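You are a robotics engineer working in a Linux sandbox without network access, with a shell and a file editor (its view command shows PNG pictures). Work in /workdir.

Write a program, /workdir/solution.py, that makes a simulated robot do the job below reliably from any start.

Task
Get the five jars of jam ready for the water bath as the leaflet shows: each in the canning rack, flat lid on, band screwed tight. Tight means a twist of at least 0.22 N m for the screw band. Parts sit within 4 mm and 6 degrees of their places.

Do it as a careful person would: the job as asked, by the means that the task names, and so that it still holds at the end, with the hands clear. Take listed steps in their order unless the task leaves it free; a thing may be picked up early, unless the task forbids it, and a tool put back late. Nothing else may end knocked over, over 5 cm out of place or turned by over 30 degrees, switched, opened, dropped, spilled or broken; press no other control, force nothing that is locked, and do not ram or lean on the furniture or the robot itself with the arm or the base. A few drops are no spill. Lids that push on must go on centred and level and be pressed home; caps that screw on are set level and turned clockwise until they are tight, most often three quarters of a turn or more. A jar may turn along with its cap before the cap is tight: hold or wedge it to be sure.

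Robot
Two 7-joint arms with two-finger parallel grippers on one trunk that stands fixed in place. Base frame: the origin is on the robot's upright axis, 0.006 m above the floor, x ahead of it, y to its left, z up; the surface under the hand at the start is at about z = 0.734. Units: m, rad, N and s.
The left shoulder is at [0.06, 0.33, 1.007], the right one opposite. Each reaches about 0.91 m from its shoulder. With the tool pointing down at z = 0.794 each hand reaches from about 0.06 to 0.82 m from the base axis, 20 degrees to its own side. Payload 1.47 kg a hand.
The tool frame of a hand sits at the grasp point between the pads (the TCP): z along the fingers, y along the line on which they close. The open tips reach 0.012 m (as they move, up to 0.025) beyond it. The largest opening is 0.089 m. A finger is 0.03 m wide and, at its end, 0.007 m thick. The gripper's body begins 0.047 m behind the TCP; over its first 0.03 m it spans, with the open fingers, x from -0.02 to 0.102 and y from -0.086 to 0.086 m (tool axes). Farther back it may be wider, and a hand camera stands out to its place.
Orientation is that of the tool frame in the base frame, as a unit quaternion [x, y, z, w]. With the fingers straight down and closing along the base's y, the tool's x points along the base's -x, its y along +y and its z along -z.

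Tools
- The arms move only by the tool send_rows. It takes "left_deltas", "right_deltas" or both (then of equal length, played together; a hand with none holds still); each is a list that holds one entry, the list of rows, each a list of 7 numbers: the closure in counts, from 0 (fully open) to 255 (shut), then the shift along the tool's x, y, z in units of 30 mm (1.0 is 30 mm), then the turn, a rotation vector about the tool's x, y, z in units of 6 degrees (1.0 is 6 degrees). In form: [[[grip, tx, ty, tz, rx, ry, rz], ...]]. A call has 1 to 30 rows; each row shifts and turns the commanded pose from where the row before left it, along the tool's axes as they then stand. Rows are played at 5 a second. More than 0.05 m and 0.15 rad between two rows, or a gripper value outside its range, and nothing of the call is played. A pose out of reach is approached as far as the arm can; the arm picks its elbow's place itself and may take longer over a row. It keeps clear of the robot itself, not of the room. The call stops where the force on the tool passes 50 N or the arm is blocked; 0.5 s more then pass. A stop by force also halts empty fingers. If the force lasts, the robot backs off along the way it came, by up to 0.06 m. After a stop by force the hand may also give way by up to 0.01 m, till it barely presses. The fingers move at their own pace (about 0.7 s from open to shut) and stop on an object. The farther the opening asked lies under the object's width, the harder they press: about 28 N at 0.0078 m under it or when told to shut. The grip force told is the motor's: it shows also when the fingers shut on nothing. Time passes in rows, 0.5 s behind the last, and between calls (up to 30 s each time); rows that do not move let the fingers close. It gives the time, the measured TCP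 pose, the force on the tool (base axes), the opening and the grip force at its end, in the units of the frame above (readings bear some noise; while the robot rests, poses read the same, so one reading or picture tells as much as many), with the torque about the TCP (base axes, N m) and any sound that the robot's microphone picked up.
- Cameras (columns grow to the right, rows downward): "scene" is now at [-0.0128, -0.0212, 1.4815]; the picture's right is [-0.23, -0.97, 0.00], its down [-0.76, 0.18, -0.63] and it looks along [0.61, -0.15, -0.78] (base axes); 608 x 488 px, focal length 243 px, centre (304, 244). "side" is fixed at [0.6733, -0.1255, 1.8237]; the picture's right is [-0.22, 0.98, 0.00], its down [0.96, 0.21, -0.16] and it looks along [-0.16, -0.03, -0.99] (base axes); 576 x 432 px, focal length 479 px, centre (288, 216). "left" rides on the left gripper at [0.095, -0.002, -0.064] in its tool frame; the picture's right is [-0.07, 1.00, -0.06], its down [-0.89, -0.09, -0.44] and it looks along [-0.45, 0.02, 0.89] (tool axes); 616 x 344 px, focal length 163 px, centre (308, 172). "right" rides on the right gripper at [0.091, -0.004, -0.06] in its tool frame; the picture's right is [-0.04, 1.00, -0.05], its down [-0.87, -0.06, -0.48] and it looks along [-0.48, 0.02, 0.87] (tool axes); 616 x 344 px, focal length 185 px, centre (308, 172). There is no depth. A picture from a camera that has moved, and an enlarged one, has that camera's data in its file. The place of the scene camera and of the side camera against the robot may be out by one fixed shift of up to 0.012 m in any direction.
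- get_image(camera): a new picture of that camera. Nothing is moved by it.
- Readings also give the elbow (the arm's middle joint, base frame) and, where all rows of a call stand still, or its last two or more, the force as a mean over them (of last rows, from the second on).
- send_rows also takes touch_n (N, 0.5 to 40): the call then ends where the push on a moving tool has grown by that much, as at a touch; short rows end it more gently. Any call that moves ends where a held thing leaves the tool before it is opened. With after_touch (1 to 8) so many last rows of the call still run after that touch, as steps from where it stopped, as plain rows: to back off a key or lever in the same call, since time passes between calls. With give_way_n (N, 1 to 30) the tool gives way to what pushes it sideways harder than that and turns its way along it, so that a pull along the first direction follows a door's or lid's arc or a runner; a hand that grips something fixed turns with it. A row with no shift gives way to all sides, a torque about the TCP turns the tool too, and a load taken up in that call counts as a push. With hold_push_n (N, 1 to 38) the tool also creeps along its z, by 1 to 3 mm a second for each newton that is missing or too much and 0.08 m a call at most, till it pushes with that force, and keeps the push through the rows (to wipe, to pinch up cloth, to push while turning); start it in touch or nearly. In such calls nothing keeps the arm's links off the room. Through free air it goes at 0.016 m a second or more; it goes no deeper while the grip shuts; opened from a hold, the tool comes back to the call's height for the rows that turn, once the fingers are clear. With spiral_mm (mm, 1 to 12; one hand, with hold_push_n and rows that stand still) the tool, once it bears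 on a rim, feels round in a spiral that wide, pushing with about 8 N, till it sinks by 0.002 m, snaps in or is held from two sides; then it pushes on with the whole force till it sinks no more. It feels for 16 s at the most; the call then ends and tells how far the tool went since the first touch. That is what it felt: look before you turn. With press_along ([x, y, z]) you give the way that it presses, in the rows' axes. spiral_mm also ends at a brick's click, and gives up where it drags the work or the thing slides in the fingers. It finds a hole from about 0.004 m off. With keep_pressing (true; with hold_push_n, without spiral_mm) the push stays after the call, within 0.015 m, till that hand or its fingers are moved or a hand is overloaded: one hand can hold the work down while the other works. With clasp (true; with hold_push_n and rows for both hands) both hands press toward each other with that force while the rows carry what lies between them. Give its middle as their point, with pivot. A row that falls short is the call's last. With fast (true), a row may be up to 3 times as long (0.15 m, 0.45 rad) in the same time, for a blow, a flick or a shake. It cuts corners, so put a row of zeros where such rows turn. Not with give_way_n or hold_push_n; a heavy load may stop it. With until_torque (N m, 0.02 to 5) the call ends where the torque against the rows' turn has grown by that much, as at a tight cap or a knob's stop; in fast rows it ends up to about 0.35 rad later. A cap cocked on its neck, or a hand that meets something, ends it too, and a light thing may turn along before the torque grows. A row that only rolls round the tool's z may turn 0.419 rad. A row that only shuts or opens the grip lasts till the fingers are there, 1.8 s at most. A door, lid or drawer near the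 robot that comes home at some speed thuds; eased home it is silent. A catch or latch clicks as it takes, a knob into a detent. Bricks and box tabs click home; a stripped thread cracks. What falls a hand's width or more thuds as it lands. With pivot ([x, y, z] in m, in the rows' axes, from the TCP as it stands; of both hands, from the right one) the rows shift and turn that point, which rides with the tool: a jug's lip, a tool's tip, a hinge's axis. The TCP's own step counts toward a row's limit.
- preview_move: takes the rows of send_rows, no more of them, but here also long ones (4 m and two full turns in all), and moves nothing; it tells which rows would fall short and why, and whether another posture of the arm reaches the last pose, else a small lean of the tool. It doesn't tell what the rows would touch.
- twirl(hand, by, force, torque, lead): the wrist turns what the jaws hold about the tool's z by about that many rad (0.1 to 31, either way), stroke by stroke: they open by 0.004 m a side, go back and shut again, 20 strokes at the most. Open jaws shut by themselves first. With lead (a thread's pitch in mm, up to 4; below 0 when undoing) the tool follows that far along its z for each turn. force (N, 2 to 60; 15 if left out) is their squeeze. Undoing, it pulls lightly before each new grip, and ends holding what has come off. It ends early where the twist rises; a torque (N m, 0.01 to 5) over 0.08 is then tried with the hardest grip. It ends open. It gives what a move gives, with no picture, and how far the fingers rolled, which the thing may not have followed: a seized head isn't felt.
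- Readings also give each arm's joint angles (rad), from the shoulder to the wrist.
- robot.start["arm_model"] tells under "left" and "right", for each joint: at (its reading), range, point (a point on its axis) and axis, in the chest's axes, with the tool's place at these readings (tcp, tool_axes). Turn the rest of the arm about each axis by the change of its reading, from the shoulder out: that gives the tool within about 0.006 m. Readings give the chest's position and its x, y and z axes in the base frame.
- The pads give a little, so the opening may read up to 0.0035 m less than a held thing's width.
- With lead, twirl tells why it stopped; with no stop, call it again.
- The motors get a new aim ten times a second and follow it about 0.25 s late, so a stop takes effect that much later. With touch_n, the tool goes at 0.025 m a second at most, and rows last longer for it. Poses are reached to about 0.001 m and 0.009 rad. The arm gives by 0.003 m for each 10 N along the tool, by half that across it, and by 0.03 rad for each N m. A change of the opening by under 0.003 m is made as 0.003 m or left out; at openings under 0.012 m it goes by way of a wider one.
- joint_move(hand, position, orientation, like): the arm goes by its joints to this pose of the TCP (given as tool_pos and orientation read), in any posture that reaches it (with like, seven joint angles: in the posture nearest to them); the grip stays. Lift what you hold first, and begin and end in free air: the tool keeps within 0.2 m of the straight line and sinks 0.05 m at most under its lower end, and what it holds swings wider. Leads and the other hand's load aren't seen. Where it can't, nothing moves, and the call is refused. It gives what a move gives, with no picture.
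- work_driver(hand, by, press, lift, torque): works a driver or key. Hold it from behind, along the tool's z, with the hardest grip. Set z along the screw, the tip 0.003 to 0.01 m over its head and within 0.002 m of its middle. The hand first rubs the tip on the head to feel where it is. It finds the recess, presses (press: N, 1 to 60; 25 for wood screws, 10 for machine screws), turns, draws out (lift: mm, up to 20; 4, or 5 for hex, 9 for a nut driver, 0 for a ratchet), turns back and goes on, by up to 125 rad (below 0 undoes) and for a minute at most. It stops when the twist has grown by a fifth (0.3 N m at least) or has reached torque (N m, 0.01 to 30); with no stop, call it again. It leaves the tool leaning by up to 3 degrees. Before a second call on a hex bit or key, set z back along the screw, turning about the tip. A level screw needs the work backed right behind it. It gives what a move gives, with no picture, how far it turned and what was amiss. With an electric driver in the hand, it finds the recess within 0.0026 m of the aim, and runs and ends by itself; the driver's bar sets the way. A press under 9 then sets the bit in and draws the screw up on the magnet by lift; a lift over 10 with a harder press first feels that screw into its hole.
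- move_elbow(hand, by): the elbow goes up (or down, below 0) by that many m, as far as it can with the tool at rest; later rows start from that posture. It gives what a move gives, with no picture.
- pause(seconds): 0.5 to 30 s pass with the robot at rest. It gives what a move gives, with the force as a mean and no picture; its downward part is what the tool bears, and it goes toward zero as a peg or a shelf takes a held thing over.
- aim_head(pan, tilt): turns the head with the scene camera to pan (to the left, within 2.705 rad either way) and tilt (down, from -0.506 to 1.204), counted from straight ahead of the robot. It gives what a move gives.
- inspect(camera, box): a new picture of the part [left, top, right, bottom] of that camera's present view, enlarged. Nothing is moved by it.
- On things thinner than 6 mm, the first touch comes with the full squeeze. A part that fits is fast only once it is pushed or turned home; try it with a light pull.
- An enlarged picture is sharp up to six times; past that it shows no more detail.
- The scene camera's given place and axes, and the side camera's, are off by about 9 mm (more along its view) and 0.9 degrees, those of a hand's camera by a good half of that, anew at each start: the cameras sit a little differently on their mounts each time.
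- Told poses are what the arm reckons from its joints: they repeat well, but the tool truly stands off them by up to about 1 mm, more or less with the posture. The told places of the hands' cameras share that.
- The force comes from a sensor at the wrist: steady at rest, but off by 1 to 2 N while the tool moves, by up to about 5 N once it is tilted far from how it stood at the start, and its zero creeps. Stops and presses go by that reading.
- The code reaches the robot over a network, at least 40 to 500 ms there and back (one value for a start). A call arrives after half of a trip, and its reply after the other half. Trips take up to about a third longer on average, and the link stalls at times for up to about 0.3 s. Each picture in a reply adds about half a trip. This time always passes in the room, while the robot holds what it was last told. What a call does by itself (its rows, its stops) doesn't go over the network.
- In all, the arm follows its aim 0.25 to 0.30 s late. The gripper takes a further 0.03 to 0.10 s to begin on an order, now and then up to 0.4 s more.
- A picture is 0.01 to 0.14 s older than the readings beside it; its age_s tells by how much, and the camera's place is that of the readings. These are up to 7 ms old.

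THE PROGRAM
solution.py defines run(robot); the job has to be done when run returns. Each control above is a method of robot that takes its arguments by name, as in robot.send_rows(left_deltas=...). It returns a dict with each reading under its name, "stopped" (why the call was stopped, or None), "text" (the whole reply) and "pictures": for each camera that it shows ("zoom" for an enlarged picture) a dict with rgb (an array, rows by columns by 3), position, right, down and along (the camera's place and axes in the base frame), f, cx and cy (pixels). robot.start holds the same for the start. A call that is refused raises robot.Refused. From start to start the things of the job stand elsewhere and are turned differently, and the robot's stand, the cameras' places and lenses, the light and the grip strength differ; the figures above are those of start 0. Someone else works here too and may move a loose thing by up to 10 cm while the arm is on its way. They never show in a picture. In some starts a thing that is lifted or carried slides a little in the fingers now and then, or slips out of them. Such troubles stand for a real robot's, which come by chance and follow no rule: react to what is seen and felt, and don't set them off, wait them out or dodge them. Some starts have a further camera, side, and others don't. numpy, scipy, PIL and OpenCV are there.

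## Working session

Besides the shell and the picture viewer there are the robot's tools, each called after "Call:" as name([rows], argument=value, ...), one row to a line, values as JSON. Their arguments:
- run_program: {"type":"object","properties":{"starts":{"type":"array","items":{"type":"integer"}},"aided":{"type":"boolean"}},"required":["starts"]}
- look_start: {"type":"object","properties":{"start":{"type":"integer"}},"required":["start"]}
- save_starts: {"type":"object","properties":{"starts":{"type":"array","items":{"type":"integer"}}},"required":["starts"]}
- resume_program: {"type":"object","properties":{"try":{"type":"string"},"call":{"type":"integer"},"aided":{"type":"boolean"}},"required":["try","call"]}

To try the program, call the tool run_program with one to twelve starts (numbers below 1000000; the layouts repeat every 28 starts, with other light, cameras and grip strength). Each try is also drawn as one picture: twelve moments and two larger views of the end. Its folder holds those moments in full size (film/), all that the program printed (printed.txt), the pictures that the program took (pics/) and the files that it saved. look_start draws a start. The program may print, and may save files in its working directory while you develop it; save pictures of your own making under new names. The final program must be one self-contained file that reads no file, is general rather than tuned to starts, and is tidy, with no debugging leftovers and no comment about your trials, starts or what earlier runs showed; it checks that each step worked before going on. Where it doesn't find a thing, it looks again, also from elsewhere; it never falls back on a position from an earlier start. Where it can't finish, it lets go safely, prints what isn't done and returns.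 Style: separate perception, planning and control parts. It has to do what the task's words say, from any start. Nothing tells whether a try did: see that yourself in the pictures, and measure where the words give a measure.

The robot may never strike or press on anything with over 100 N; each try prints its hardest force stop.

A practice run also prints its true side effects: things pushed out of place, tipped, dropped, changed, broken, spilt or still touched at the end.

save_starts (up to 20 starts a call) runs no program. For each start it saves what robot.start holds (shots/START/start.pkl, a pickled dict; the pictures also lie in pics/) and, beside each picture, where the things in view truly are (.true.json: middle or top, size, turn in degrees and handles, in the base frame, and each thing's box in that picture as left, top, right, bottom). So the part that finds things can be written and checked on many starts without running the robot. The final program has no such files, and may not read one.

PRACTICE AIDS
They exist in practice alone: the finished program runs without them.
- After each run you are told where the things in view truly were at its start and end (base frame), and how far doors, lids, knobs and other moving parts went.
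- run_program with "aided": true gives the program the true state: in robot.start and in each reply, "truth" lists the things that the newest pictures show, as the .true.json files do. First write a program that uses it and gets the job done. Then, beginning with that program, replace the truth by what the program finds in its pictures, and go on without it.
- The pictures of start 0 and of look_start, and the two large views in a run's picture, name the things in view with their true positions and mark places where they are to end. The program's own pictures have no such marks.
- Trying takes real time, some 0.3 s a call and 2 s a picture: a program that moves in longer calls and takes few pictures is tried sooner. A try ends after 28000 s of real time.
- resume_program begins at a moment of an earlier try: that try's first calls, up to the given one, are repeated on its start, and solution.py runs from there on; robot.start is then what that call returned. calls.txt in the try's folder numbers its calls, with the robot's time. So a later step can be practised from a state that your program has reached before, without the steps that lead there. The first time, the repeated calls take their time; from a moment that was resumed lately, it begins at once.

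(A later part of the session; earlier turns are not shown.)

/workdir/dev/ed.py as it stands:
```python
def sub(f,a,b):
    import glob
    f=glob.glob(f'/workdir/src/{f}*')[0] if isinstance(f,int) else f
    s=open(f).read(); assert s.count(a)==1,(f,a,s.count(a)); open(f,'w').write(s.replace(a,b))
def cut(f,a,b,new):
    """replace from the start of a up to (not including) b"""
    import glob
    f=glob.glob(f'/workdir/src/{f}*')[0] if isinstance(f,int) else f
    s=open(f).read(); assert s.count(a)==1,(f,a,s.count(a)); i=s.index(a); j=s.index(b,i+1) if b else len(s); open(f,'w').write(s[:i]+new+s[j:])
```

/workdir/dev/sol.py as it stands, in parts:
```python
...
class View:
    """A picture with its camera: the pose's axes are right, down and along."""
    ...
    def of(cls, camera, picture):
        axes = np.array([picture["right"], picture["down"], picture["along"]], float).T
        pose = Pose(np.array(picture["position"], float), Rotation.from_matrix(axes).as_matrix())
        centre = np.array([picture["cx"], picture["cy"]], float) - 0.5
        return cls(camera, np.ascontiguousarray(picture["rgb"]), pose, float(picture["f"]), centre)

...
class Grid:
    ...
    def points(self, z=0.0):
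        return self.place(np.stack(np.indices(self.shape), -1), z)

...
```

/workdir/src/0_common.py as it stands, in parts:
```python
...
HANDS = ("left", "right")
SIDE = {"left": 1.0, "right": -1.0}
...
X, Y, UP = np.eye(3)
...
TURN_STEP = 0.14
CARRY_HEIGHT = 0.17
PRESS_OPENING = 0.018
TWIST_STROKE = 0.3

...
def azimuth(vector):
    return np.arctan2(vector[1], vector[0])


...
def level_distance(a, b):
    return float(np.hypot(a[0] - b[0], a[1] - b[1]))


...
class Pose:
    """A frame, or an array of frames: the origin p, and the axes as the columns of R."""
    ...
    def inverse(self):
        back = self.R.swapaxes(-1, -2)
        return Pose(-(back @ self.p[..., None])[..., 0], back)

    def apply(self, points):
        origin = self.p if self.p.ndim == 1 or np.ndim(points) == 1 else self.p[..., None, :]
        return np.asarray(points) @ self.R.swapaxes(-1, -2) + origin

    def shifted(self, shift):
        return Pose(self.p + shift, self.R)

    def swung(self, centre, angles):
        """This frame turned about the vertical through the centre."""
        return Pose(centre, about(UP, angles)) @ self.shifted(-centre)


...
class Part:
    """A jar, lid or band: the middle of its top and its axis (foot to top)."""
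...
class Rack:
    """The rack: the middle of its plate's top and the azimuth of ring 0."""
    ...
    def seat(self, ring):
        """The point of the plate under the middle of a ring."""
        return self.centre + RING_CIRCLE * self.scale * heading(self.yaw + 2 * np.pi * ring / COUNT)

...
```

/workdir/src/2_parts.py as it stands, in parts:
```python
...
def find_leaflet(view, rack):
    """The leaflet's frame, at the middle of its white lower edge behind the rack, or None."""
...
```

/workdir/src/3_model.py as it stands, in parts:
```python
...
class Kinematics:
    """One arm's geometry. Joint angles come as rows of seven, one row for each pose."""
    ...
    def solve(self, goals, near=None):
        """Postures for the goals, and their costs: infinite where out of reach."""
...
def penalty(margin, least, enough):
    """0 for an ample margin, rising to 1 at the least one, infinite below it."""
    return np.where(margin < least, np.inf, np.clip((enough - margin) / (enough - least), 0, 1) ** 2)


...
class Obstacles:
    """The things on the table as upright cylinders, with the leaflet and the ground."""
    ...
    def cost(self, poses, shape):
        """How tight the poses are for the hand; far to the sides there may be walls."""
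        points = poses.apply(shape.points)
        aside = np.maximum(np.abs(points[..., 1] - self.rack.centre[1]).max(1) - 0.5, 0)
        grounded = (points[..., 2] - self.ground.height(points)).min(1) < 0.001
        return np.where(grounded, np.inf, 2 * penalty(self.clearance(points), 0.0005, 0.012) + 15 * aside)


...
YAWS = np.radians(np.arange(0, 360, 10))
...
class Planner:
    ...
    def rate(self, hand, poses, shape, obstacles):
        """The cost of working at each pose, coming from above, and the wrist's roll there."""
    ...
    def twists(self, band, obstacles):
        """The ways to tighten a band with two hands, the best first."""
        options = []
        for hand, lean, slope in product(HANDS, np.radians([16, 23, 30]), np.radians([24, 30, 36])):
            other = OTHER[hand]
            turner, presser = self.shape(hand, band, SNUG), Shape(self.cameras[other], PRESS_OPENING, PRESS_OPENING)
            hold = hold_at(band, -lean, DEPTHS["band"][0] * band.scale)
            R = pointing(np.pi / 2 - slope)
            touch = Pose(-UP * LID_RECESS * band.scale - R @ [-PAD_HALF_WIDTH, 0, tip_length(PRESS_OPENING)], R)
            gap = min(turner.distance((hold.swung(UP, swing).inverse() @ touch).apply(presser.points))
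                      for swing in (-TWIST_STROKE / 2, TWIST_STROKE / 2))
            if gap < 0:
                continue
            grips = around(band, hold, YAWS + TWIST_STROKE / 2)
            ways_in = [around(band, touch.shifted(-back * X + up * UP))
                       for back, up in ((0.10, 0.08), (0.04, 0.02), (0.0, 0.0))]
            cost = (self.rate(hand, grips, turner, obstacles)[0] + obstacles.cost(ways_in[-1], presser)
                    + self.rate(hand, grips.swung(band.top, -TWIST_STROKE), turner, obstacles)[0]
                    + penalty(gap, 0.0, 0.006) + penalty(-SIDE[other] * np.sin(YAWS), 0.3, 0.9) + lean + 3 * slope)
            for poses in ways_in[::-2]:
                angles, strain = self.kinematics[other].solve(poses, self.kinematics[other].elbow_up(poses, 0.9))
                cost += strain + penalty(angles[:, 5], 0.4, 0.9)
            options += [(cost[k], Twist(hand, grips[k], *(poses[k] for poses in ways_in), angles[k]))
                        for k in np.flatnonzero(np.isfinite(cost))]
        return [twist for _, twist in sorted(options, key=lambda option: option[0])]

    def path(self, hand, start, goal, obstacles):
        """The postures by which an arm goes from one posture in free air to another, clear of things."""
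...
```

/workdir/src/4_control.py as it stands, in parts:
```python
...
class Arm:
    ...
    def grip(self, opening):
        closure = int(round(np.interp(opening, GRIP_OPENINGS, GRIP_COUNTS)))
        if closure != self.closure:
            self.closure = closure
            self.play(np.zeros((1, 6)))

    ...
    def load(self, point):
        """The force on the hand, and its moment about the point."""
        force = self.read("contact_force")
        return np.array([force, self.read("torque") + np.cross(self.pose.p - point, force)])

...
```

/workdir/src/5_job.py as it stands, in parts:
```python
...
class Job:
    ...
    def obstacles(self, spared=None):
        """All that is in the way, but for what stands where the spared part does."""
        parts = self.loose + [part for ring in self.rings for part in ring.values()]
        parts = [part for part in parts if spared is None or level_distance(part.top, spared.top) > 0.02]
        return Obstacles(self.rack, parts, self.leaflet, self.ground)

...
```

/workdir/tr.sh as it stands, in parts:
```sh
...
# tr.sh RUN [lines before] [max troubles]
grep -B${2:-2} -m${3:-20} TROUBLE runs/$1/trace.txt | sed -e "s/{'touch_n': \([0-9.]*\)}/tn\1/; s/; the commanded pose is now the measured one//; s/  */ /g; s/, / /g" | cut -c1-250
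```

```bash
cd /workdir; cat dev/lib.py; cat dev/t_plan.py; grep -n "tighten" runs/017_start3/trace.txt | sed -e "s/{'touch_n': \([0-9.]*\)}/tn\1/; s/; the commanded pose is now the measured one//; s/  */ /g; s/, / /g" | cut -c1-260 | head -50
```

```text
import glob,pickle,time,sys
src=''.join(open(f).read() for f in sorted(glob.glob('/workdir/src/*.py')))
open('/workdir/dev/sol.py','w').write(src)
sys.path.insert(0,'/workdir/dev')
from sol import *
import sol
np.set_printoptions(precision=2,suppress=True,linewidth=200)
def montage(ims,cols,name='m'):
    H=max(i.shape[0] for i in ims); W=max(i.shape[1] for i in ims); out=[]
    for i in ims:
        o=np.zeros((H,W,3),np.uint8); o[:i.shape[0],:i.shape[1]]=i if i.ndim==3 else i[...,None]; out.append(o)
    while len(out)%cols: out.append(np.zeros_like(out[0]))
    cv2.imwrite(f'/workdir/pics/{name}.png',np.vstack([np.hstack(out[i:i+cols]) for i in range(0,len(out),cols)])[:,:,::-1])
NAMES={'canning jar':'jar','screw band':'band','flat lid':'lid'}
def draw(v,part,txt='',px=220):
    a=v.aimed(part.middle,0.05,0.1/px); im=a.rgb.copy()
    for u in outline(part,a)[1]: cv2.circle(im,tuple(int(x) for x in np.round(u*8)),6,(0,255,0),-1,cv2.LINE_AA,3)
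    cv2.putText(im,'%s %.2f T%.0f'%(txt,part.score,np.degrees(part.tilt)),(2,12),0,.4,(255,255,0))
    return im
def rich(x):
    if isinstance(x, tuple) and len(x) == 3 and isinstance(x[0], str) and x[0] == '@':
        o = object.__new__(getattr(sol,x[1])); vars(o).update(rich(x[2]))
        if x[1]=='View' and o.rgb.ndim<3: o.rgb=np.ascontiguousarray(cv2.imdecode(o.rgb,1)[...,::-1])
        return o
    if isinstance(x, dict): return {k: rich(v) for k, v in x.items()}
    if isinstance(x, list): return [rich(v) for v in x]
    return x
def rundir(r):
    g=sorted(glob.glob(f'/workdir/runs/{r}*')); return g[0] if f'/workdir/runs/{r}' not in g else f'/workdir/runs/{r}'
def checks(r): return rich(pickle.load(open(rundir(r)+'/checks.pkl','rb')))
from lib import *
import json
class G:
    def __init__(s,z): s.z=z
    def height(s,p): return s.z
for s in map(int,sys.argv[1:]):
    things={}
    for f in glob.glob(f'shots/{s}/pics/*.true.json'):
        for t in json.load(open(f))['things']: things[(t['name'],tuple(t['centre']))]=t
    d=pickle.load(open(f'shots/{s}/start.pkl','rb'))
    T=[t for t in things.values() if 'rack' in t['name']][0]; sc=T['size'][0]/.219
    rack=Rack(np.r_[T['centre'][:2],T['foot_top_z'][0]+.007*sc],np.radians(T['yaw']+90),sc)
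    parts=[Part(NAMES[t['name']],t['centre']+UP*HEIGHT[NAMES[t['name']]]*sc/2,UP,sc) for t in things.values() if t['name'] in NAMES]
    chest=Pose(np.array(d['chest position']),np.array(d['chest axes']).T)
    P=Planner({h:Kinematics(d['arm_model'][h],chest) for h in HANDS},{h:np.array([.095,0,-.062]) for h in HANDS})
    leaf=Pose(np.r_[rack.centre[0]+.1095*sc+.03,rack.centre[1],rack.table],about(Y,.5))
    ob=lambda w=None:Obstacles(rack,[p for p in parts if p is not w and (w is None or level_distance(p.top,w.top)>0.01)],leaf,G(rack.table))
    print('==',s,rack.centre,round(sc,2))
    for k,h in (('jar',.0645),('lid',.0655),('band',.0675)):
        loose=[p for p in parts if p.kind==k]; places=[Part(k,rack.seat(r)+UP*h*sc,UP,sc) for r in range(5)]; out=[];t0=time.time()
        if len(sys.argv)>5: parts=[p for p in parts if p not in loose]; loose=[]
        while loose:
            try: hand,i,j,c=P.transfer(loose,places,ob,None)
            except Mishap as e: print(e,[p.top for p in loose]); break
            p=loose.pop(i); q=places.pop(j)
            g=P.best_pose(hand,p,[(h,x) for (h,_),x in zip(holds_of(p),c)],WIDE,ob(p),0)
            o='%s%d'%(hand[0],np.degrees(np.arcsin(g.R[2,0])).round())
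            if k=='band':
                try:
                    a1=P.stroke(hand,q,[Pose(p.top,np.eye(3)).inverse()@g],ob(q))[1]
                    st,a=P.stroke(hand,q,[hold_at(q,l,.012*sc) for l in LEANS[:5]],ob(q)); o+='(%d,%d@%d)'%(np.degrees(a1),np.degrees(a),np.degrees(np.arcsin(st.R[2,0])).round())
                except Mishap as e: o+=str(e)
            out.append(o); parts.remove(p); parts.append(q)
        parts+=places
        if out: print('  ',k,*out,'t%.1f'%(time.time()-t0))
    out=[];t0=time.time()
    for b in [p for p in parts if p.kind=='band' and level_distance(p.top,rack.centre)<.1]:
        tw=P.twists(b,ob(b))
        out.append('none' if not tw else '%s n%d A%d l%d e%d w%s'%(tw[0].hand[0],len(tw),np.degrees(azimuth(-tw[0].press.R[:,2])),np.degrees(np.arcsin(tw[0].grip.R[2,0])).round(),np.degrees(np.arcsin(-tw[0].press.R[2,2])).round(),P.kinematics[OTHER[tw[0].hand]].solve(tw[0].press[None],(.9,1.2))[0][0,4:].round(1)))
    print('  ',*out,'t%.1f'%(time.time()-t0),sep=' | ')
2:== POINT 233 tighten (3,) real 0
3:#234 t406 r tighten>travel>go joint_move [0.6026 -0.1275 0.9128] F [0.0 0.6 0.1] T [-0.07 -0.01 0.01] R [-13.4 -5.5] o 0.0637 0.1 q [ 0.5 0.4 -0.2 1.8 0.4 1. 1.2] 
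4:#235 t408 r tighten>travel>go joint_move [0.5586 -0.1124 0.9094] F [0.0 0.6 -0.1] T [-0.05 -0.01 0.0] R [-23.1 -0.1] o 0.0637 0.1 q [0.2 0.2 0.1 2.1 0.5 0.8 1.7] 
5:#236 t411 r tighten>approach>feel 12 tn4.0 [0.5586 -0.1112 0.8492] F [0.0 0.5 0.3] T [-0.07 0.0 0.0] R [-23. -0.1] o 0.0637 0.0 q [0.2 0.3 0.1 2.1 0.6 0.6 1.6] 
6: #237 fit tighten>check band [ 560.5 -103.4 811.8] moved [-0. 0.4 -0.6] tilt 0.8 score 0.83 band | ERR [ 0.5 0.5 -0.4] tilt 0 yaw -13 jar -172.0
7:#238 t413 r tighten>settle>move 2 [0.5592 -0.1117 0.8451] F [-0.1 0.7 0.1] T [-0.09 -0.01 0.0] R [-23.1 0.3] o 0.0637 0.1 q [0.2 0.3 0.1 2.1 0.6 0.6 1.6] 
8:#239 t414 r tighten>settle>move 2 [0.5591 -0.1115 0.8442] F [-0.1 0.5 0.1] T [-0.05 -0.02 0.0] R [-22.6 -0.2] o 0.0637 0.1 q [0.2 0.3 0.1 2.1 0.6 0.6 1.7] 
9:#240 t416 r tighten>approach>feel 5 tn4.0 [0.5584 -0.1113 0.82] F [-0.3 0.6 0.0] T [-0.05 -0.04 -0.02] R [-23. -0.1] o 0.0637 0.1 q [0.2 0.4 0.1 2.1 0.6 0.6 1.6] 
10:#241 t417 l tighten>grip 1 [0.3303 0.3802 1.1198] F [-0.3 -0.2 -0.1] T [0.01 -0.04 0.01] R [-0. -0.1] o 0.0189 0.1 q [-0.2 -0.7 -0. 2.2 -0. 1.6 -0.7] 
11:#242 t420 l tighten>travel>go joint_move [0.6 0.0052 0.9146] F [-0.2 -0.2 -0.1] T [0.01 0.0 0.03] R [65.8 -0. ] o 0.0189 0.0 q [ 0.1 0.7 0.1 1.4 1.1 1.4 -2.2] 
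12:#243 t424 l tighten>approach>feel 17 tn4.0 [0.58 -0.0516 0.8552] F [0.0 -0.4 0.3] T [0.06 -0.01 0.0] R [66.3 -0.2] o 0.0189 0.1 q [ 0.2 0.8 0.2 1.5 1.1 1.3 -2.2] 
13:#244 t427 l tighten>approach>feel 9 tn4.0 [0.5655 -0.088 0.8415] F [-0.1 -0.2 0.3] T [0.04 -0.02 0.02] R [65.9 0.1] o 0.0189 0.1 q [ 0.2 0.9 0.2 1.5 1.1 1.2 -2.2] 
14:#245 t428 l tighten>settle>move 2 [0.5656 -0.0877 0.8415] F [-0.1 -0.3 0.3] T [0.05 -0.02 0.02] R [65.9 0.1] o 0.0189 0.1 q [ 0.2 0.9 0.2 1.5 1.1 1.2 -2.2] 
15:#246 t429 l tighten>settle>move 2 [0.5658 -0.089 0.8418] F [-0.1 -0.3 0.3] T [0.06 -0.01 0.01] R [65.9 0.1] o 0.0189 0.1 q [ 0.2 0.9 0.2 1.5 1.1 1.2 -2.2] 
16:#247 t431 l tighten>feel 10 tn3.0 [0.5661 -0.089 0.8347] F [0.0 -0.6 0.9] T [0.03 0.0 0.02] R [66.4 -0.1] o 0.0189 0.1 q [ 0.2 0.9 0.2 1.5 1.1 1.2 -2.2] STOP:stopped in row 6 (left hand): TOUCH; the commanded pose now lies on the row's line as far along as 
17:#248 t433 l tighten>feel 6 tn3.0 [0.5661 -0.089 0.8347] F [0.2 -0.5 1.0] T [0.02 0.01 -0.02] R [66.4 -0.1] o 0.0189 0.1 q [ 0.2 0.9 0.2 1.5 1.1 1.2 -2.2] STOP:stopped in row 3 (left hand): TOUCH; the commanded pose now lies on the row's line as far along as
18:#249 t434 l tighten>bear_down 4 {'hold_push_n': 6.800000000000001} [0.5666 -0.0887 0.8345] F [-1.9 -0.9 6.2] T [-0.05 0.07 -0.02] R [66.3 -0.2] o 0.0189 0.1 q [ 0.2 0.9 0.2 1.5 1.1 1.2 -2.2] [('left_still pressing with' 6.8)]
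19:#250 t436 l tighten>bear_down 4 {'hold_push_n': 13.600000000000001} [0.5668 -0.0881 0.8342] F [-2.0 -1.2 13.8] T [-0.2 0.14 -0.02] R [66.9 -0.1] o 0.0189 0.4 q [ 0.2 0.9 0.2 1.5 1.2 1.2 -2.3] [('left_still pressing with' 13.6)]
20:#251 t437 l tighten>bear_down 4 {'hold_push_n': 20.4} [0.5671 -0.088 0.834] F [-3.6 -1.5 20.3] T [-0.27 0.29 -0.03] R [67.2 -0.4] o 0.0189 1.1 q [ 0.2 0.9 0.2 1.4 1.2 1.2 -2.3] [('left_still pressing with' 20.4)]
21:#252 t439 l tighten>bear_down 4 {'hold_push_n': 27.200000000000003} [0.5675 -0.0883 0.8339] F [-4.8 -1.7 28.2] T [-0.41 0.36 -0.06] R [66.8 -0.2] o 0.0191 1.6 q [ 0.2 0.9 0.2 1.4 1.1 1.2 -2.2] [('left_still pressing with' 27.2)]
22:#253 t441 l tighten>bear_down 4 {'hold_push_n': 32.3} [0.5676 -0.088 0.8339] F [-3.3 -3.5 33.6] T [-0.57 0.29 -0.03] R [66.6 -0.1] o 0.0189 0.3 q [ 0.2 0.9 0.2 1.5 1.1 1.2 -2.2] [('left_still pressing with' 32.3)]
23:#254 t442 l tighten>bear_down 4 {'hold_push_n': 34.0} [0.5678 -0.088 0.8339] F [-2.7 -3.4 36.2] T [-0.6 0.28 0.0] R [66.4 -0. ] o 0.0189 0.8 q [ 0.2 0.9 0.2 1.5 1.1 1.2 -2.2] [('left_still pressing with' 34)]
24:#255 t444 l tighten>bear_down 4 {'hold_push_n': 34.0} [0.5679 -0.088 0.8339] F [-3.2 -1.9 36.8] T [-0.57 0.3 -0.02] R [66.3 -0. ] o 0.0191 1.0 q [ 0.2 0.9 0.2 1.5 1.1 1.2 -2.2] [('left_still pressing with' 34)]
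26:#257 t446 r tighten>settle>move 2 [0.5591 -0.1115 0.8192] F [-0.2 0.6 0.1] T [-0.06 -0.04 -0.01] R [-23.1 -0.2] o 0.0637 0.0 q [0.2 0.4 0.1 2.1 0.6 0.6 1.6] OTHER F [-2.9 -2.0 36.4] T [-0.6 0.28 -0.02] [('left_still pressing with' 34)]
27:#258 t447 r tighten>grip 1 [0.5605 -0.1119 0.8201] F [2.8 0.9 -0.1] T [-0.07 -0.23 0.01] R [-23.1 -0.2] o 0.0552 27.7 q [0.2 0.4 0.1 2.1 0.6 0.6 1.6] OTHER F [-2.5 -1.2 36.8] T [-0.56 0.28 -0.02] [('left_still pressing with' 34)]
28:#259 t449 r tighten>swing 4 [0.56 -0.111 0.82] F [3.2 0.7 0.1] T [-0.11 -0.15 0.18] R [-23.2 -0.2] o 0.0552 27.9 q [0.2 0.4 0.1 2.1 0.6 0.5 1.7] OTHER F [-2.7 -1.1 37.0] T [-0.55 0.25 -0.14] [('left_still pressing with' 34)]
29:#260 t450 r tighten>swing 4 [0.5587 -0.1112 0.8199] F [2.9 0.4 0.3] T [-0.09 -0.1 0.04] R [-23. -0.] o 0.0545 26.2 q [0.3 0.3 0.1 2.2 0.6 0.4 1.8] OTHER F [-2.8 -0.7 37.2] T [-0.54 0.26 -0.15] [('left_still pressing with' 34)]
30:#261 t452 r tighten>swing 4 [0.558 -0.1111 0.82] F [2.3 -0.3 1.1] T [-0.05 -0.01 0.37] R [-23. -0.1] o 0.0541 25.8 q [0.3 0.3 0.1 2.2 0.6 0.4 1.9] OTHER F [-3.1 0.2 37.6] T [-0.55 0.27 -0.18] [('left_still pressing with' 34)]
31:#262 t454 r tighten>grip 1 [0.5575 -0.1104 0.8189] F [-0.2 0.7 -0.2] T [-0.06 -0.05 -0.02] R [-23. -0.1] o 0.0637 0.0 q [0.3 0.3 0.1 2.2 0.6 0.4 1.9] OTHER F [-2.8 -0.2 37.3] T [-0.53 0.28 -0.06] [('left_still pressing with' 34)]
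33:#264 t456 r tighten>settle>move 4 [0.5594 -0.1125 0.8201] F [0.1 0.7 0.0] T [-0.07 0.01 0.01] R [-22.8 0. ] o 0.0637 0.0 q [0.2 0.4 0.1 2.1 0.6 0.6 1.6] OTHER F [-2.5 -0.4 37.0] T [-0.54 0.29 -0.02] [('left_still pressing with' 34)]
34:#265 t457 r tighten>settle>move 2 [0.5585 -0.1112 0.8191] F [0.0 0.7 0.1] T [-0.08 -0.01 0.0] R [-23.3 -0. ] o 0.0637 0.0 q [0.2 0.4 0.1 2.1 0.6 0.6 1.6] OTHER F [-2.2 -0.4 37.0] T [-0.54 0.28 -0.02] [('left_still pressing with' 34)]
35:#266 t459 r tighten>grip 1 [0.5606 -0.1121 0.8202] F [3.6 0.1 0.0] T [-0.09 -0.22 0.02] R [-23.3 -0.1] o 0.0547 28.0 q [0.2 0.4 0.1 2.1 0.6 0.6 1.6] OTHER F [-2.5 -0.1 37.1] T [-0.55 0.27 -0.05] [('left_still pressing with' 34)]
36:#267 t461 r tighten>swing 4 [0.5594 -0.1113 0.8204] F [2.0 -1.1 0.3] T [-0.11 -0.21 0.31] R [-23.2 -0.1] o 0.0547 28.3 q [0.2 0.3 0.1 2.1 0.6 0.5 1.7] OTHER F [-2.9 0.8 37.6] T [-0.52 0.28 -0.19] [('left_still pressing with' 34)]
37:#268 t462 r tighten>swing 4 [0.5587 -0.1111 0.8204] F [3.1 0.2 0.1] T [-0.12 -0.19 0.33] R [-23.1 -0.2] o 0.0547 28.1 q [0.3 0.3 0.1 2.2 0.6 0.4 1.8] OTHER F [-2.7 0.3 37.3] T [-0.55 0.26 -0.2] [('left_still pressing with' 34)]
38:#269 t464 r tighten>swing 4 [0.5577 -0.1104 0.8203] F [3.1 0.3 0.2] T [-0.04 -0.02 0.32] R [-23.2 -0.1] o 0.0547 28.0 q [0.3 0.3 0.1 2.2 0.6 0.4 1.9] OTHER F [-3.1 0.5 37.8] T [-0.52 0.24 -0.19] [('left_still pressing with' 34)]
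39:#270 t465 r tighten>grip 1 [0.5563 -0.1103 0.8198] F [-0.3 0.6 0.0] T [-0.06 -0.06 -0.03] R [-23. 0.1] o 0.0639 0.0 q [0.3 0.3 0.1 2.2 0.6 0.4 1.9] OTHER F [-2.9 0.2 37.3] T [-0.53 0.23 -0.08] [('left_still pressing with' 34)]
41:#272 t467 r tighten>grip 1 [0.5574 -0.1111 0.8197] F [2.4 -0.8 0.3] T [-0.04 0.03 0.0] R [-23.1 -0. ] o 0.0552 27.7 q [0.3 0.3 0.1 2.2 0.6 0.4 1.9] OTHER F [-2.5 0.1 37.2] T [-0.53 0.24 -0.08] [('left_still pressing with' 34)]
42:#273 t468 r tighten>swing 1 [0.5574 -0.1111 0.8197] F [2.5 -0.6 0.2] T [-0.05 0.03 -0.09] R [-23.2 0.1] o 0.0552 27.8 q [0.3 0.3 0.1 2.2 0.6 0.4 1.9] OTHER F [-2.5 0.1 37.2] T [-0.52 0.24 -0.04] [('left_still pressing with' 34)]
43:#274 t469 r tighten>swing 1 [0.5575 -0.1112 0.8196] F [2.5 -0.5 0.3] T [-0.04 -0.01 -0.18] R [-23.3 -0.1] o 0.0552 27.7 q [0.3 0.3 0.1 2.2 0.6 0.4 1.9] OTHER F [-2.3 -0.1 37.0] T [-0.53 0.26 -0.01] [('left_still pressing with' 34)]
44:#275 t470 r tighten>swing 1 [0.5576 -0.1113 0.8197] F [2.0 -0.6 0.4] T [-0.13 -0.14 -0.24] R [-23.1 -0. ] o 0.0547 27.5 q [0.3 0.3 0.1 2.2 0.6 0.4 1.8] OTHER F [-2.0 -0.3 37.0] T [-0.52 0.29 0.03] [('left_still pressing with' 34)]
45:#276 t471 r tighten>swing 1 [0.5575 -0.1114 0.8196] F [2.2 -0.6 0.5] T [-0.08 -0.02 -0.23] R [-23.2 -0.2] o 0.0547 27.6 q [0.3 0.3 0.1 2.2 0.6 0.4 1.8] OTHER F [-2.1 -0.2 36.9] T [-0.54 0.29 0.09] [('left_still pressing with' 34)]
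46:#277 t472 r tighten>swing 1 [0.5575 -0.1116 0.8196] F [2.5 -0.7 0.2] T [-0.04 0.0 -0.22] R [-23.2 -0.2] o 0.0547 27.6 q [0.3 0.3 0.1 2.2 0.6 0.4 1.8] OTHER F [-2.1 -0.1 37.1] T [-0.51 0.3 0.09] [('left_still pressing with' 34)]
47:#278 t474 r tighten>swing 1 [0.5579 -0.1113 0.8196] F [2.6 -1.2 0.7] T [-0.05 -0.02 -0.08] R [-23. -0.1] o 0.0547 28.0 q [0.3 0.3 0.1 2.2 0.6 0.4 1.8] OTHER F [-0.6 -0.9 36.7] T [-0.57 0.19 -0.1] [('left_still pressing with' 34)]
48:#279 t476 r tighten>swing 1 [0.5578 -0.1113 0.8195] F [2.4 -1.7 0.6] T [-0.07 -0.09 -0.07] R [-23. -0.3] o 0.0547 26.7 q [0.3 0.3 0.1 2.2 0.6 0.4 1.8] OTHER F [-0.4 -1.8 36.0] T [-0.52 0.18 0.02] [('left_still pressing with' 34)]
49:#280 t477 r tighten>swing 1 [0.5578 -0.1113 0.8194] F [2.9 -0.8 0.0] T [-0.13 -0.15 -0.07] R [-23.4 -0.2] o 0.0547 27.0 q [0.3 0.3 0.1 2.2 0.6 0.4 1.8] OTHER F [-0.6 -1.5 36.0] T [-0.54 0.2 0.03] [('left_still pressing with' 34)]
50:#281 t478 r tighten>swing 1 [0.5578 -0.1113 0.8194] F [4.1 -0.3 0.2] T [-0.05 -0.04 -0.08] R [-23.3 -0.2] o 0.0545 26.8 q [0.3 0.3 0.1 2.2 0.6 0.4 1.8] OTHER F [-1.1 -1.2 36.3] T [-0.57 0.22 0.03] [('left_still pressing with' 34)]
51:#282 t479 r tighten>swing 1 [0.5579 -0.1113 0.8195] F [1.7 -1.3 1.8] T [-0.09 -0.06 -0.11] R [-23. -0.2] o 0.0545 26.4 q [0.3 0.3 0.1 2.2 0.6 0.5 1.8] OTHER F [-1.0 -1.0 36.5] T [-0.54 0.24 0.04] [('left_still pressing with' 34)]
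52:#283 t480 r tighten>swing 1 [0.558 -0.1115 0.8193] F [1.6 -0.4 1.7] T [-0.12 -0.19 -0.19] R [-23. -0.] o 0.0545 25.7 q [0.2 0.3 0.1 2.2 0.6 0.5 1.7] OTHER F [-0.9 -1.2 36.3] T [-0.52 0.23 0.07] [('left_still pressing with' 34)]
53:#284 t481 r tighten>swing 1 [0.558 -0.1113 0.8193] F [1.5 -1.6 2.3] T [-0.07 -0.02 -0.19] R [-23. -0.1] o 0.0545 26.6 q [0.2 0.3 0.1 2.2 0.6 0.5 1.7] OTHER F [-1.0 -1.0 36.3] T [-0.54 0.25 0.04] [('left_still pressing with' 34)]
54:#285 t482 r tighten>grip 1 [0.5573 -0.1107 0.8192] F [-0.2 0.6 0.2] T [-0.05 -0.04 -0.02] R [-23. -0.1] o 0.0637 0.0 q [0.2 0.3 0.1 2.2 0.6 0.5 1.7] OTHER F [-1.7 0.0 36.9] T [-0.49 0.3 -0.02] [('left_still pressing with' 34)]
```

```bash
cd /workdir && grep REL runs/017_start3/trace.txt; ls runs/017_start3; grep -n -A3 "ease_off" runs/017_start3/trace.txt | cut -c1-330; cat dev/t_leaf.py; python - <<'E'
import json,glob
print({t['name'] for f in glob.glob('shots/6/pics/*.true.json') for t in json.load(open(f))['things']})
E
```

```text
   REL start [-13.0, -176.0, -172.0] rel 201.0 lid 4.0
   REL way 1 0.05 0.22 0.07 0.40 [-17.0, -180.0, -175.0] rel 202.0 lid 5.0
   REL way 1 0.05 0.33 0.36 0.34 [-33.0, 164.0, 169.0] rel 202.0 lid 5.0
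   REL way -1 0.06 -0.03 -0.12 -0.19 -0.18 -0.16 -0.02 -0.01 -0.01 -0.01 -0.06 -0.14 -0.14 [-30.0, 166.0, 171.0] rel 201.0 lid 5.0
   REL way -1 0.03 0.00 -0.01 0.01 [-22.0, 167.0, 172.0] rel 194.0 lid 5.0
   REL way 1 0.01 0.04 0.32 0.25 [-38.0, 158.0, 163.0] rel 201.0 lid 5.0
   REL start [161.0, 1.0, -64.0] rel 135.0 lid 295.0
   REL way 1 0.01 0.29 0.22 0.16 [144.0, -11.0, -76.0] rel 140.0 lid 295.0
   REL way 1 0.01 0.07 0.08 0.25 [138.0, -17.0, -82.0] rel 140.0 lid 295.0
   REL way -1 -0.01 -0.20 -0.15 -0.09 -0.03 -0.04 -0.04 -0.02 -0.03 -0.02 -0.02 -0.03 -0.03 [147.0, -10.0, -90.0] rel 123.0 lid 280.0
   REL way -1 -0.00 -0.01 0.00 0.02 [164.0, -10.0, -90.0] rel 106.0 lid 280.0
   REL way 1 0.02 0.02 0.01 -0.01 [147.0, -11.0, -90.0] rel 123.0 lid 281.0
calls.txt
checks.pkl
film
film.png
pics
points.pkl
printed.txt
solution.py
trace.txt
69:#300 t505 l tighten>ease_off 10 {'hold_push_n': 2.0} [0.5646, -0.089, 0.8357] F [-0.5, -0.3, 1.7] T [0.0, 0.01, -0.01] R [64.4  1.4] o 0.0191 0.1 q [ 0.2  0.9  0.2  1.5  1.1  1.1 -2.2]  STOP:stopped in row 7 (left hand): the held thing left the tool; the commanded pose is now the measured one 
70-!! TROUBLE #300 stopped in row 7 (left hand): the held thing left the tool; the commanded pose is now the measured one
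71-#301 t507 l let_go>park>rise>move 6  [0.5657, -0.0827, 0.8857] F [9.5, -3.8, -32.4] T [0.68, -0.57, 0.04] R [62.1  2.2] o 0.0173 0.0 q [ 0.2  0.7  0.2  1.5  1.1  1.2 -2.1] OTHER F [-9.5, 3.9, 32.7] T [-0.14, 0.02, 0.13]  
72-#302 t509 l let_go>park>travel>go joint_move  [0.3294, 0.3804, 1.1204] F [0.1, -0.3, 0.2] T [0.04, 0.02, 0.02] R [ 0.3 -0.1] o 0.0191 0.0 q [-0.2 -0.7 -0.   2.2 -0.   1.6 -0.7]   
--
143:#372 t623 l tighten>ease_off 10 {'hold_push_n': 2.0} [0.6383, -0.1237, 0.8356] F [-0.4, 1.4, 4.6] T [-0.02, -0.07, 0.07] R [63.4  1.4] o 0.0168 0.0 q [ 0.3  0.9  0.2  1.4  1.3  0.9 -2.1]   
144-#373 t625 l tighten>move 5  [0.6366, -0.125, 0.8505] F [-0.2, -0.3, 0.1] T [0.03, -0.02, 0.04] R [63.2  1.4] o 0.0168 0.0 q [ 0.3  0.9  0.2  1.4  1.3  0.9 -2.1]   
145-#374 t626 l tighten>move 4  [0.6382, -0.0795, 0.8551] F [-0.4, -0.2, 0.2] T [0.02, -0.03, 0.07] R [65.5  0.4] o 0.0168 0.1 q [ 0.2  0.8  0.2  1.5  1.4  0.9 -2.2]   
146-#375 t628 l tighten>move 6  [0.6384, -0.0191, 0.9143] F [-0.4, -0.2, 0.1] T [0.0, -0.03, 0.07] R [66.  -0.1] o 0.0168 0.0 q [ 0.1  0.7  0.2  1.6  1.3  1.  -2.1]   
from lib import *
cal=pickle.load(open('dev/cal.pkl','rb')); ims=[];gs=[]
for f,(rack,m) in list(cal.items()):
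    L=pickle.load(open(f,'rb')); v=View.of('scene',L[0]['pic']).corrected(m['scene'])
    lf=find_leaflet(v,rack); print((lf.p-rack.centre)*1000,np.degrees(azimuth(lf.R[:,0])))
ims=[]
for f in ['runs/011_start1/log.pkl']:
    L=pickle.load(open(f,'rb'))
    print([(i,l['cam']) for i,l in enumerate(L)][:12])
    ims=[L[i]['pic']['rgb'] for i in (1,4,3,6,8,12)]
montage(ims,3)
{'screw band', 'flat lid', 'canning jar', 'canning rack'}
```

```bash
cd /workdir && cat > dev/t_twist.py <<'E'
from lib import *
import json
class G:
    def __init__(s,z): s.z=z
    def height(s,p): return s.z
def scene(s):
    things={}
    for f in glob.glob(f'shots/{s}/pics/*.true.json'):
        for t in json.load(open(f))['things']: things[(t['name'],tuple(t['centre']))]=t
    d=pickle.load(open(f'shots/{s}/start.pkl','rb'))
    T=[t for t in things.values() if 'rack' in t['name']][0]; sc=T['size'][0]/.219
    rack=Rack(np.r_[T['centre'][:2],T['foot_top_z'][0]+.007*sc],np.radians(T['yaw']+90),sc)
    chest=Pose(np.array(d['chest position']),np.array(d['chest axes']).T)
    P=Planner({h:Kinematics(d['arm_model'][h],chest) for h in HANDS},{h:np.array([.095,0,-.062]) for h in HANDS})
    leaf=find_leaflet(View.of('scene',d['pictures']['scene']),rack)
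    return rack,P,leaf
if __name__=='__main__':
  for s in map(int,sys.argv[1:]):
    rack,P,leaf=scene(s); sc=rack.scale
    parts=[Part(k,rack.seat(r)+UP*h*sc,UP,sc) for r in range(5) for k,h in (('jar',.0645),('band',.0675))]
    ob=lambda w:Obstacles(rack,[p for p in parts if level_distance(p.top,w.top)>0.01],leaf,G(rack.table))
    print('==',s,rack.centre,round(sc,2),leaf and (leaf.inverse().apply(np.r_[rack.centre[:2],rack.table])[0]/-np.cos(.5)-.1095*sc).round(3),leaf and np.degrees(azimuth(leaf.R[:,0])).round())
    out=[];t0=time.time()
    for b in parts[1::2]:
        tw=P.twists(b,ob(b))
        out.append('%.2f '%b.top[0]+('none' if not tw else '%s n%d A%d l%d e%d'%(tw[0].hand[0],len(tw),np.degrees(azimuth(-tw[0].press.R[:,2])),np.degrees(np.arcsin(tw[0].grip.R[2,0])).round(),np.degrees(np.arcsin(-tw[0].press.R[2,2])).round())))
    print('  ',*out,'t%.1f'%(time.time()-t0),sep=' | ')
E
python dev/t_twist.py $(seq 0 17)
```

```text
== 0 [ 0.6  -0.2   0.74] 1.0 0.095 6.0
   | 0.67 r n17 A99 l-23 e24 | 0.61 r n30 A89 l-23 e24 | 0.54 r n66 A70 l-23 e24 | 0.54 r n34 A70 l-23 e30 | 0.62 r n6 A89 l-23 e30 | t2.5
== 1 [0.59 0.04 0.75] 0.99 0.056 -2.0
   | 0.66 l n42 A-90 l-23 e24 | 0.61 l n29 A-80 l-23 e30 | 0.53 r n67 A80 l-23 e24 | 0.54 l n66 A-70 l-23 e24 | 0.62 r n41 A99 l-23 e30 | t2.5
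== 2 [ 0.61 -0.03  0.75] 0.99 0.044 -7.0
   | 0.68 r n29 A89 l-23 e24 | 0.63 l n32 A-100 l-23 e30 | 0.55 r n69 A80 l-23 e24 | 0.55 l n63 A-80 l-23 e24 | 0.63 r n26 A80 l-23 e30 | t2.4
== 3 [ 0.62 -0.07  0.75] 0.99 0.056 4.0
   | 0.69 r n21 A89 l-23 e24 | 0.65 l n26 A-90 l-23 e30 | 0.57 r n69 A70 l-23 e24 | 0.56 l n69 A-80 l-23 e24 | 0.64 r n16 A89 l-23 e30 | t2.4
== 4 [ 0.55 -0.2   0.75] 0.95 0.056 1.0
   | 0.61 r n35 A89 l-16 e24 | 0.56 r n41 A80 l-16 e24 | 0.49 r n75 A70 l-16 e24 | 0.50 r n41 A70 l-23 e30 | 0.57 r n9 A89 l-23 e30 | t2.5
== 5 [ 0.58 -0.11  0.75] 1.1 0.054 -2.0
   | 0.65 r n23 A80 l-23 e24 | 0.62 r n54 A80 l-16 e24 | 0.52 r n57 A70 l-23 e24 | 0.50 r n59 A59 l-23 e30 | 0.58 r n40 A80 l-23 e30 | t2.5
== 6 [ 0.64 -0.01  0.76] 1.1 0.078 3.0
   | 0.72 none | 0.67 l n26 A-90 l-23 e30 | 0.58 r n53 A80 l-23 e24 | 0.58 l n59 A-80 l-23 e24 | 0.66 r n32 A89 l-23 e30 | t2.2
== 7 [0.56 0.06 0.74] 1.08 0.074 3.0
   | 0.64 r n44 A80 l-23 e24 | 0.56 l n50 A-80 l-23 e30 | 0.49 l n58 A-70 l-23 e30 | 0.52 l n52 A-70 l-23 e24 | 0.61 l n57 A-90 l-23 e24 | t2.5
== 8 [0.46 0.07 0.74] 1.05 0.09 2.0
   | 0.53 l n72 A-70 l-23 e24 | 0.48 l n43 A-80 l-23 e30 | 0.40 l n45 A-70 l-23 e30 | 0.40 l n47 A-80 l-23 e30 | 0.48 r n44 A80 l-23 e30 | t2.7
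== 9 [0.49 0.02 0.74] 1.0 0.077 4.0
   | 0.56 l n80 A-70 l-23 e24 | 0.49 l n39 A-80 l-23 e30 | 0.42 r n61 A80 l-23 e30 | 0.44 r n43 A70 l-23 e30 | 0.53 r n52 A89 l-23 e30 | t2.6
== 10 [ 0.62 -0.08  0.74] 0.99 0.056 5.0
   | 0.69 r n24 A89 l-23 e24 | 0.65 r n29 A99 l-23 e24 | 0.57 r n69 A70 l-23 e24 | 0.56 l n63 A-80 l-23 e24 | 0.63 r n19 A89 l-23 e30 | t2.5
== 11 [0.62 0.04 0.75] 1.07 0.045 1.0
   | 0.70 l n17 A-90 l-30 e24 | 0.65 l n27 A-90 l-23 e30 | 0.57 r n57 A80 l-23 e24 | 0.56 l n69 A-80 l-23 e24 | 0.64 l n42 A-90 l-23 e24 | t2.5
== 12 [ 0.51 -0.21  0.74] 1.01 0.092 -11.0
   | 0.58 r n49 A80 l-23 e24 | 0.52 r n40 A59 l-23 e24 | 0.44 r n68 A59 l-23 e24 | 0.46 r n43 A59 l-23 e30 | 0.54 r n14 A80 l-23 e30 | t2.5
== 13 [ 0.6  -0.18  0.75] 0.95 0.08 7.0
   | 0.66 r n15 A89 l-16 e24 | 0.64 r n37 A99 l-16 e24 | 0.56 r n53 A70 l-23 e24 | 0.53 r n60 A89 l-16 e24 | 0.59 r n9 A89 l-23 e30 | t2.5
== 14 [ 0.57 -0.07  0.74] 1.06 None None
   | 0.64 l n31 A-80 l-23 e24 | 0.62 r n53 A89 l-23 e24 | 0.53 r n52 A70 l-23 e24 | 0.50 l n60 A-80 l-23 e24 | 0.57 r n44 A70 l-23 e30 | t2.1
== 15 [0.63 0.04 0.75] 1.1 0.087 3.0
   | 0.71 l n5 A-90 l-30 e24 | 0.66 l n25 A-90 l-23 e30 | 0.57 r n59 A80 l-23 e24 | 0.56 l n66 A-70 l-23 e24 | 0.64 l n43 A-80 l-16 e24 | t2.4
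== 16 [ 0.51 -0.11  0.75] 1.04 0.07 -9.0
   | 0.59 r n67 A70 l-23 e24 | 0.53 r n43 A70 l-23 e24 | 0.45 r n59 A70 l-23 e24 | 0.46 r n41 A59 l-23 e30 | 0.55 r n42 A80 l-23 e30 | t2.5
== 17 [0.55 0.09 0.74] 1.05 0.079 3.0
   | 0.62 l n48 A-80 l-23 e24 | 0.56 l n40 A-70 l-23 e30 | 0.48 l n53 A-60 l-23 e30 | 0.50 l n59 A-70 l-23 e24 | 0.58 l n52 A-80 l-23 e24 | t2.5
```

```bash
cd /workdir && cat > /tmp/e1.py <<'E'
import sys; sys.path.insert(0,'/workdir/dev')
from ed import *
sub(0,"CARRY_HEIGHT = 0.17\n","CARRY_HEIGHT = 0.17\nHOVER = 0.03\n")
sub(3,"""            cost = (self.rate(hand, grips, turner, obstacles)[0] + obstacles.cost(ways_in[-1], presser)
                    + self.rate(hand, grips.swung(band.top, -TWIST_STROKE), turner, obstacles)[0]
                    + penalty(gap, 0.0, 0.006) + penalty(-SIDE[other] * np.sin(YAWS), 0.3, 0.9) + lean + 3 * slope)
""","""            cost = (obstacles.cost(ways_in[-1], presser) + penalty(gap, 0.0, 0.006)
                    + penalty(-SIDE[other] * np.sin(YAWS), 0.3, 0.9) + lean + 3 * slope)
            for poses in (grips, grips.swung(band.top, -TWIST_STROKE)):
                cost += self.kinematics[hand].solve(poses.shifted(HOVER * UP))[1] + obstacles.cost(poses, turner)
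""")
E
python /tmp/e1.py && python dev/t_twist.py 0 4 6 11 13 15; python - <<'E'
import pickle
d=pickle.load(open('/workdir/runs/017_start3/points.pkl','rb'))
k=[k for k in d if k!='start'][-1]
print({a:(b if len(str(b))<80 else '...') for a,b in d[k]['readings'].items()})
E
```

```text
== 0 [ 0.6  -0.2   0.74] 1.0 0.095 6.0
   | 0.67 r n17 A99 l-23 e24 | 0.61 r n30 A89 l-23 e24 | 0.54 r n69 A70 l-23 e24 | 0.54 r n37 A70 l-23 e30 | 0.62 r n6 A89 l-23 e30 | t2.6
== 4 [ 0.55 -0.2   0.75] 0.95 0.056 1.0
   | 0.61 r n35 A89 l-16 e24 | 0.56 r n42 A80 l-16 e24 | 0.49 r n75 A59 l-16 e24 | 0.50 r n43 A70 l-23 e30 | 0.57 r n9 A89 l-23 e30 | t2.6
== 6 [ 0.64 -0.01  0.76] 1.1 0.078 3.0
   | 0.72 none | 0.67 l n27 A-90 l-23 e30 | 0.58 r n53 A80 l-23 e24 | 0.58 l n59 A-80 l-23 e24 | 0.66 r n34 A89 l-23 e30 | t2.4
== 11 [0.62 0.04 0.75] 1.07 0.045 1.0
   | 0.70 l n27 A-90 l-23 e24 | 0.65 l n28 A-90 l-23 e30 | 0.57 r n57 A80 l-23 e24 | 0.56 l n69 A-70 l-23 e24 | 0.64 l n44 A-90 l-23 e24 | t2.6
== 13 [ 0.6  -0.18  0.75] 0.95 0.08 7.0
   | 0.66 r n15 A89 l-16 e24 | 0.64 r n40 A99 l-16 e24 | 0.56 r n55 A70 l-23 e24 | 0.53 r n63 A89 l-16 e24 | 0.59 r n9 A89 l-23 e30 | t2.5
== 15 [0.63 0.04 0.75] 1.1 0.087 3.0
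   | 0.71 l n6 A-90 l-23 e24 | 0.66 l n26 A-90 l-23 e30 | 0.57 r n59 A80 l-23 e24 | 0.56 l n66 A-70 l-23 e24 | 0.64 l n46 A-80 l-16 e24 | t2.5
{'stopped': None, 'text': '...', 'time': 515.8, 'left_tool_pos': [0.3298, 0.3802, 1.1201], 'left_orientation': [0.969, -0.247, 0.001, -0.001], 'left_contact_force': [0.1, -0.3, -0.1], 'left_torque': [0.04, 0.03, 0.02], 'left_opening': 0.0191, 'left_grip_force': 0.1, 'left_joint angles': [-0.168, -0.665, -0.01, 2.18, -0.007, 1.627, -0.675], 'left_elbow': [-0.0779, 0.3071, 1.27], 'right_tool_pos': [0.3304, -0.3804, 1.1194], 'right_orientation': [0.969, 0.246, 0.0, 0.0], 'right_contact_force': [0.1, 0.2, 0.3], 'right_torque': [-0.01, 0.02, 0.01], 'right_opening': 0.0637, 'right_grip_force': 0.0, 'right_joint angles': [-0.164, -0.661, -0.014, 2.178, -0.009, 1.625, -0.672], 'right_elbow': [-0.077, -0.3081, 1.2698], 'chest position': [0.0002, -0.0001, 1.0069], 'chest axes': [[1.0, 0.0, 0.0], [0.0, 1.0, 0.0], [0.0, 0.0, 1.0]], 'head pan, tilt': [-0.066, 0.951], 'truth': '...', 'arm_model': '...', 'left_mean force': [1.55, 1.02, 17.93], 'right_mean force': [-0.14, 0.63, 0.06], "right joints allow a turn about the tool's z of": [1.047, -5.236], 'stopped in row 20 (right hand)': '...', 'stopped in row 3 (right hand)': '...', 'stopped in row 21 (right hand)': '...', "left joints allow a turn about the tool's z of": [1.047, -5.061], 'stopped in row 6 (left hand)': '...', 'stopped in row 3 (left hand)': '...', 'left_still pressing with': 34, 'stopped in row 7 (left hand)': 'the held thing left the tool; the commanded pose is now the measured one'}
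```

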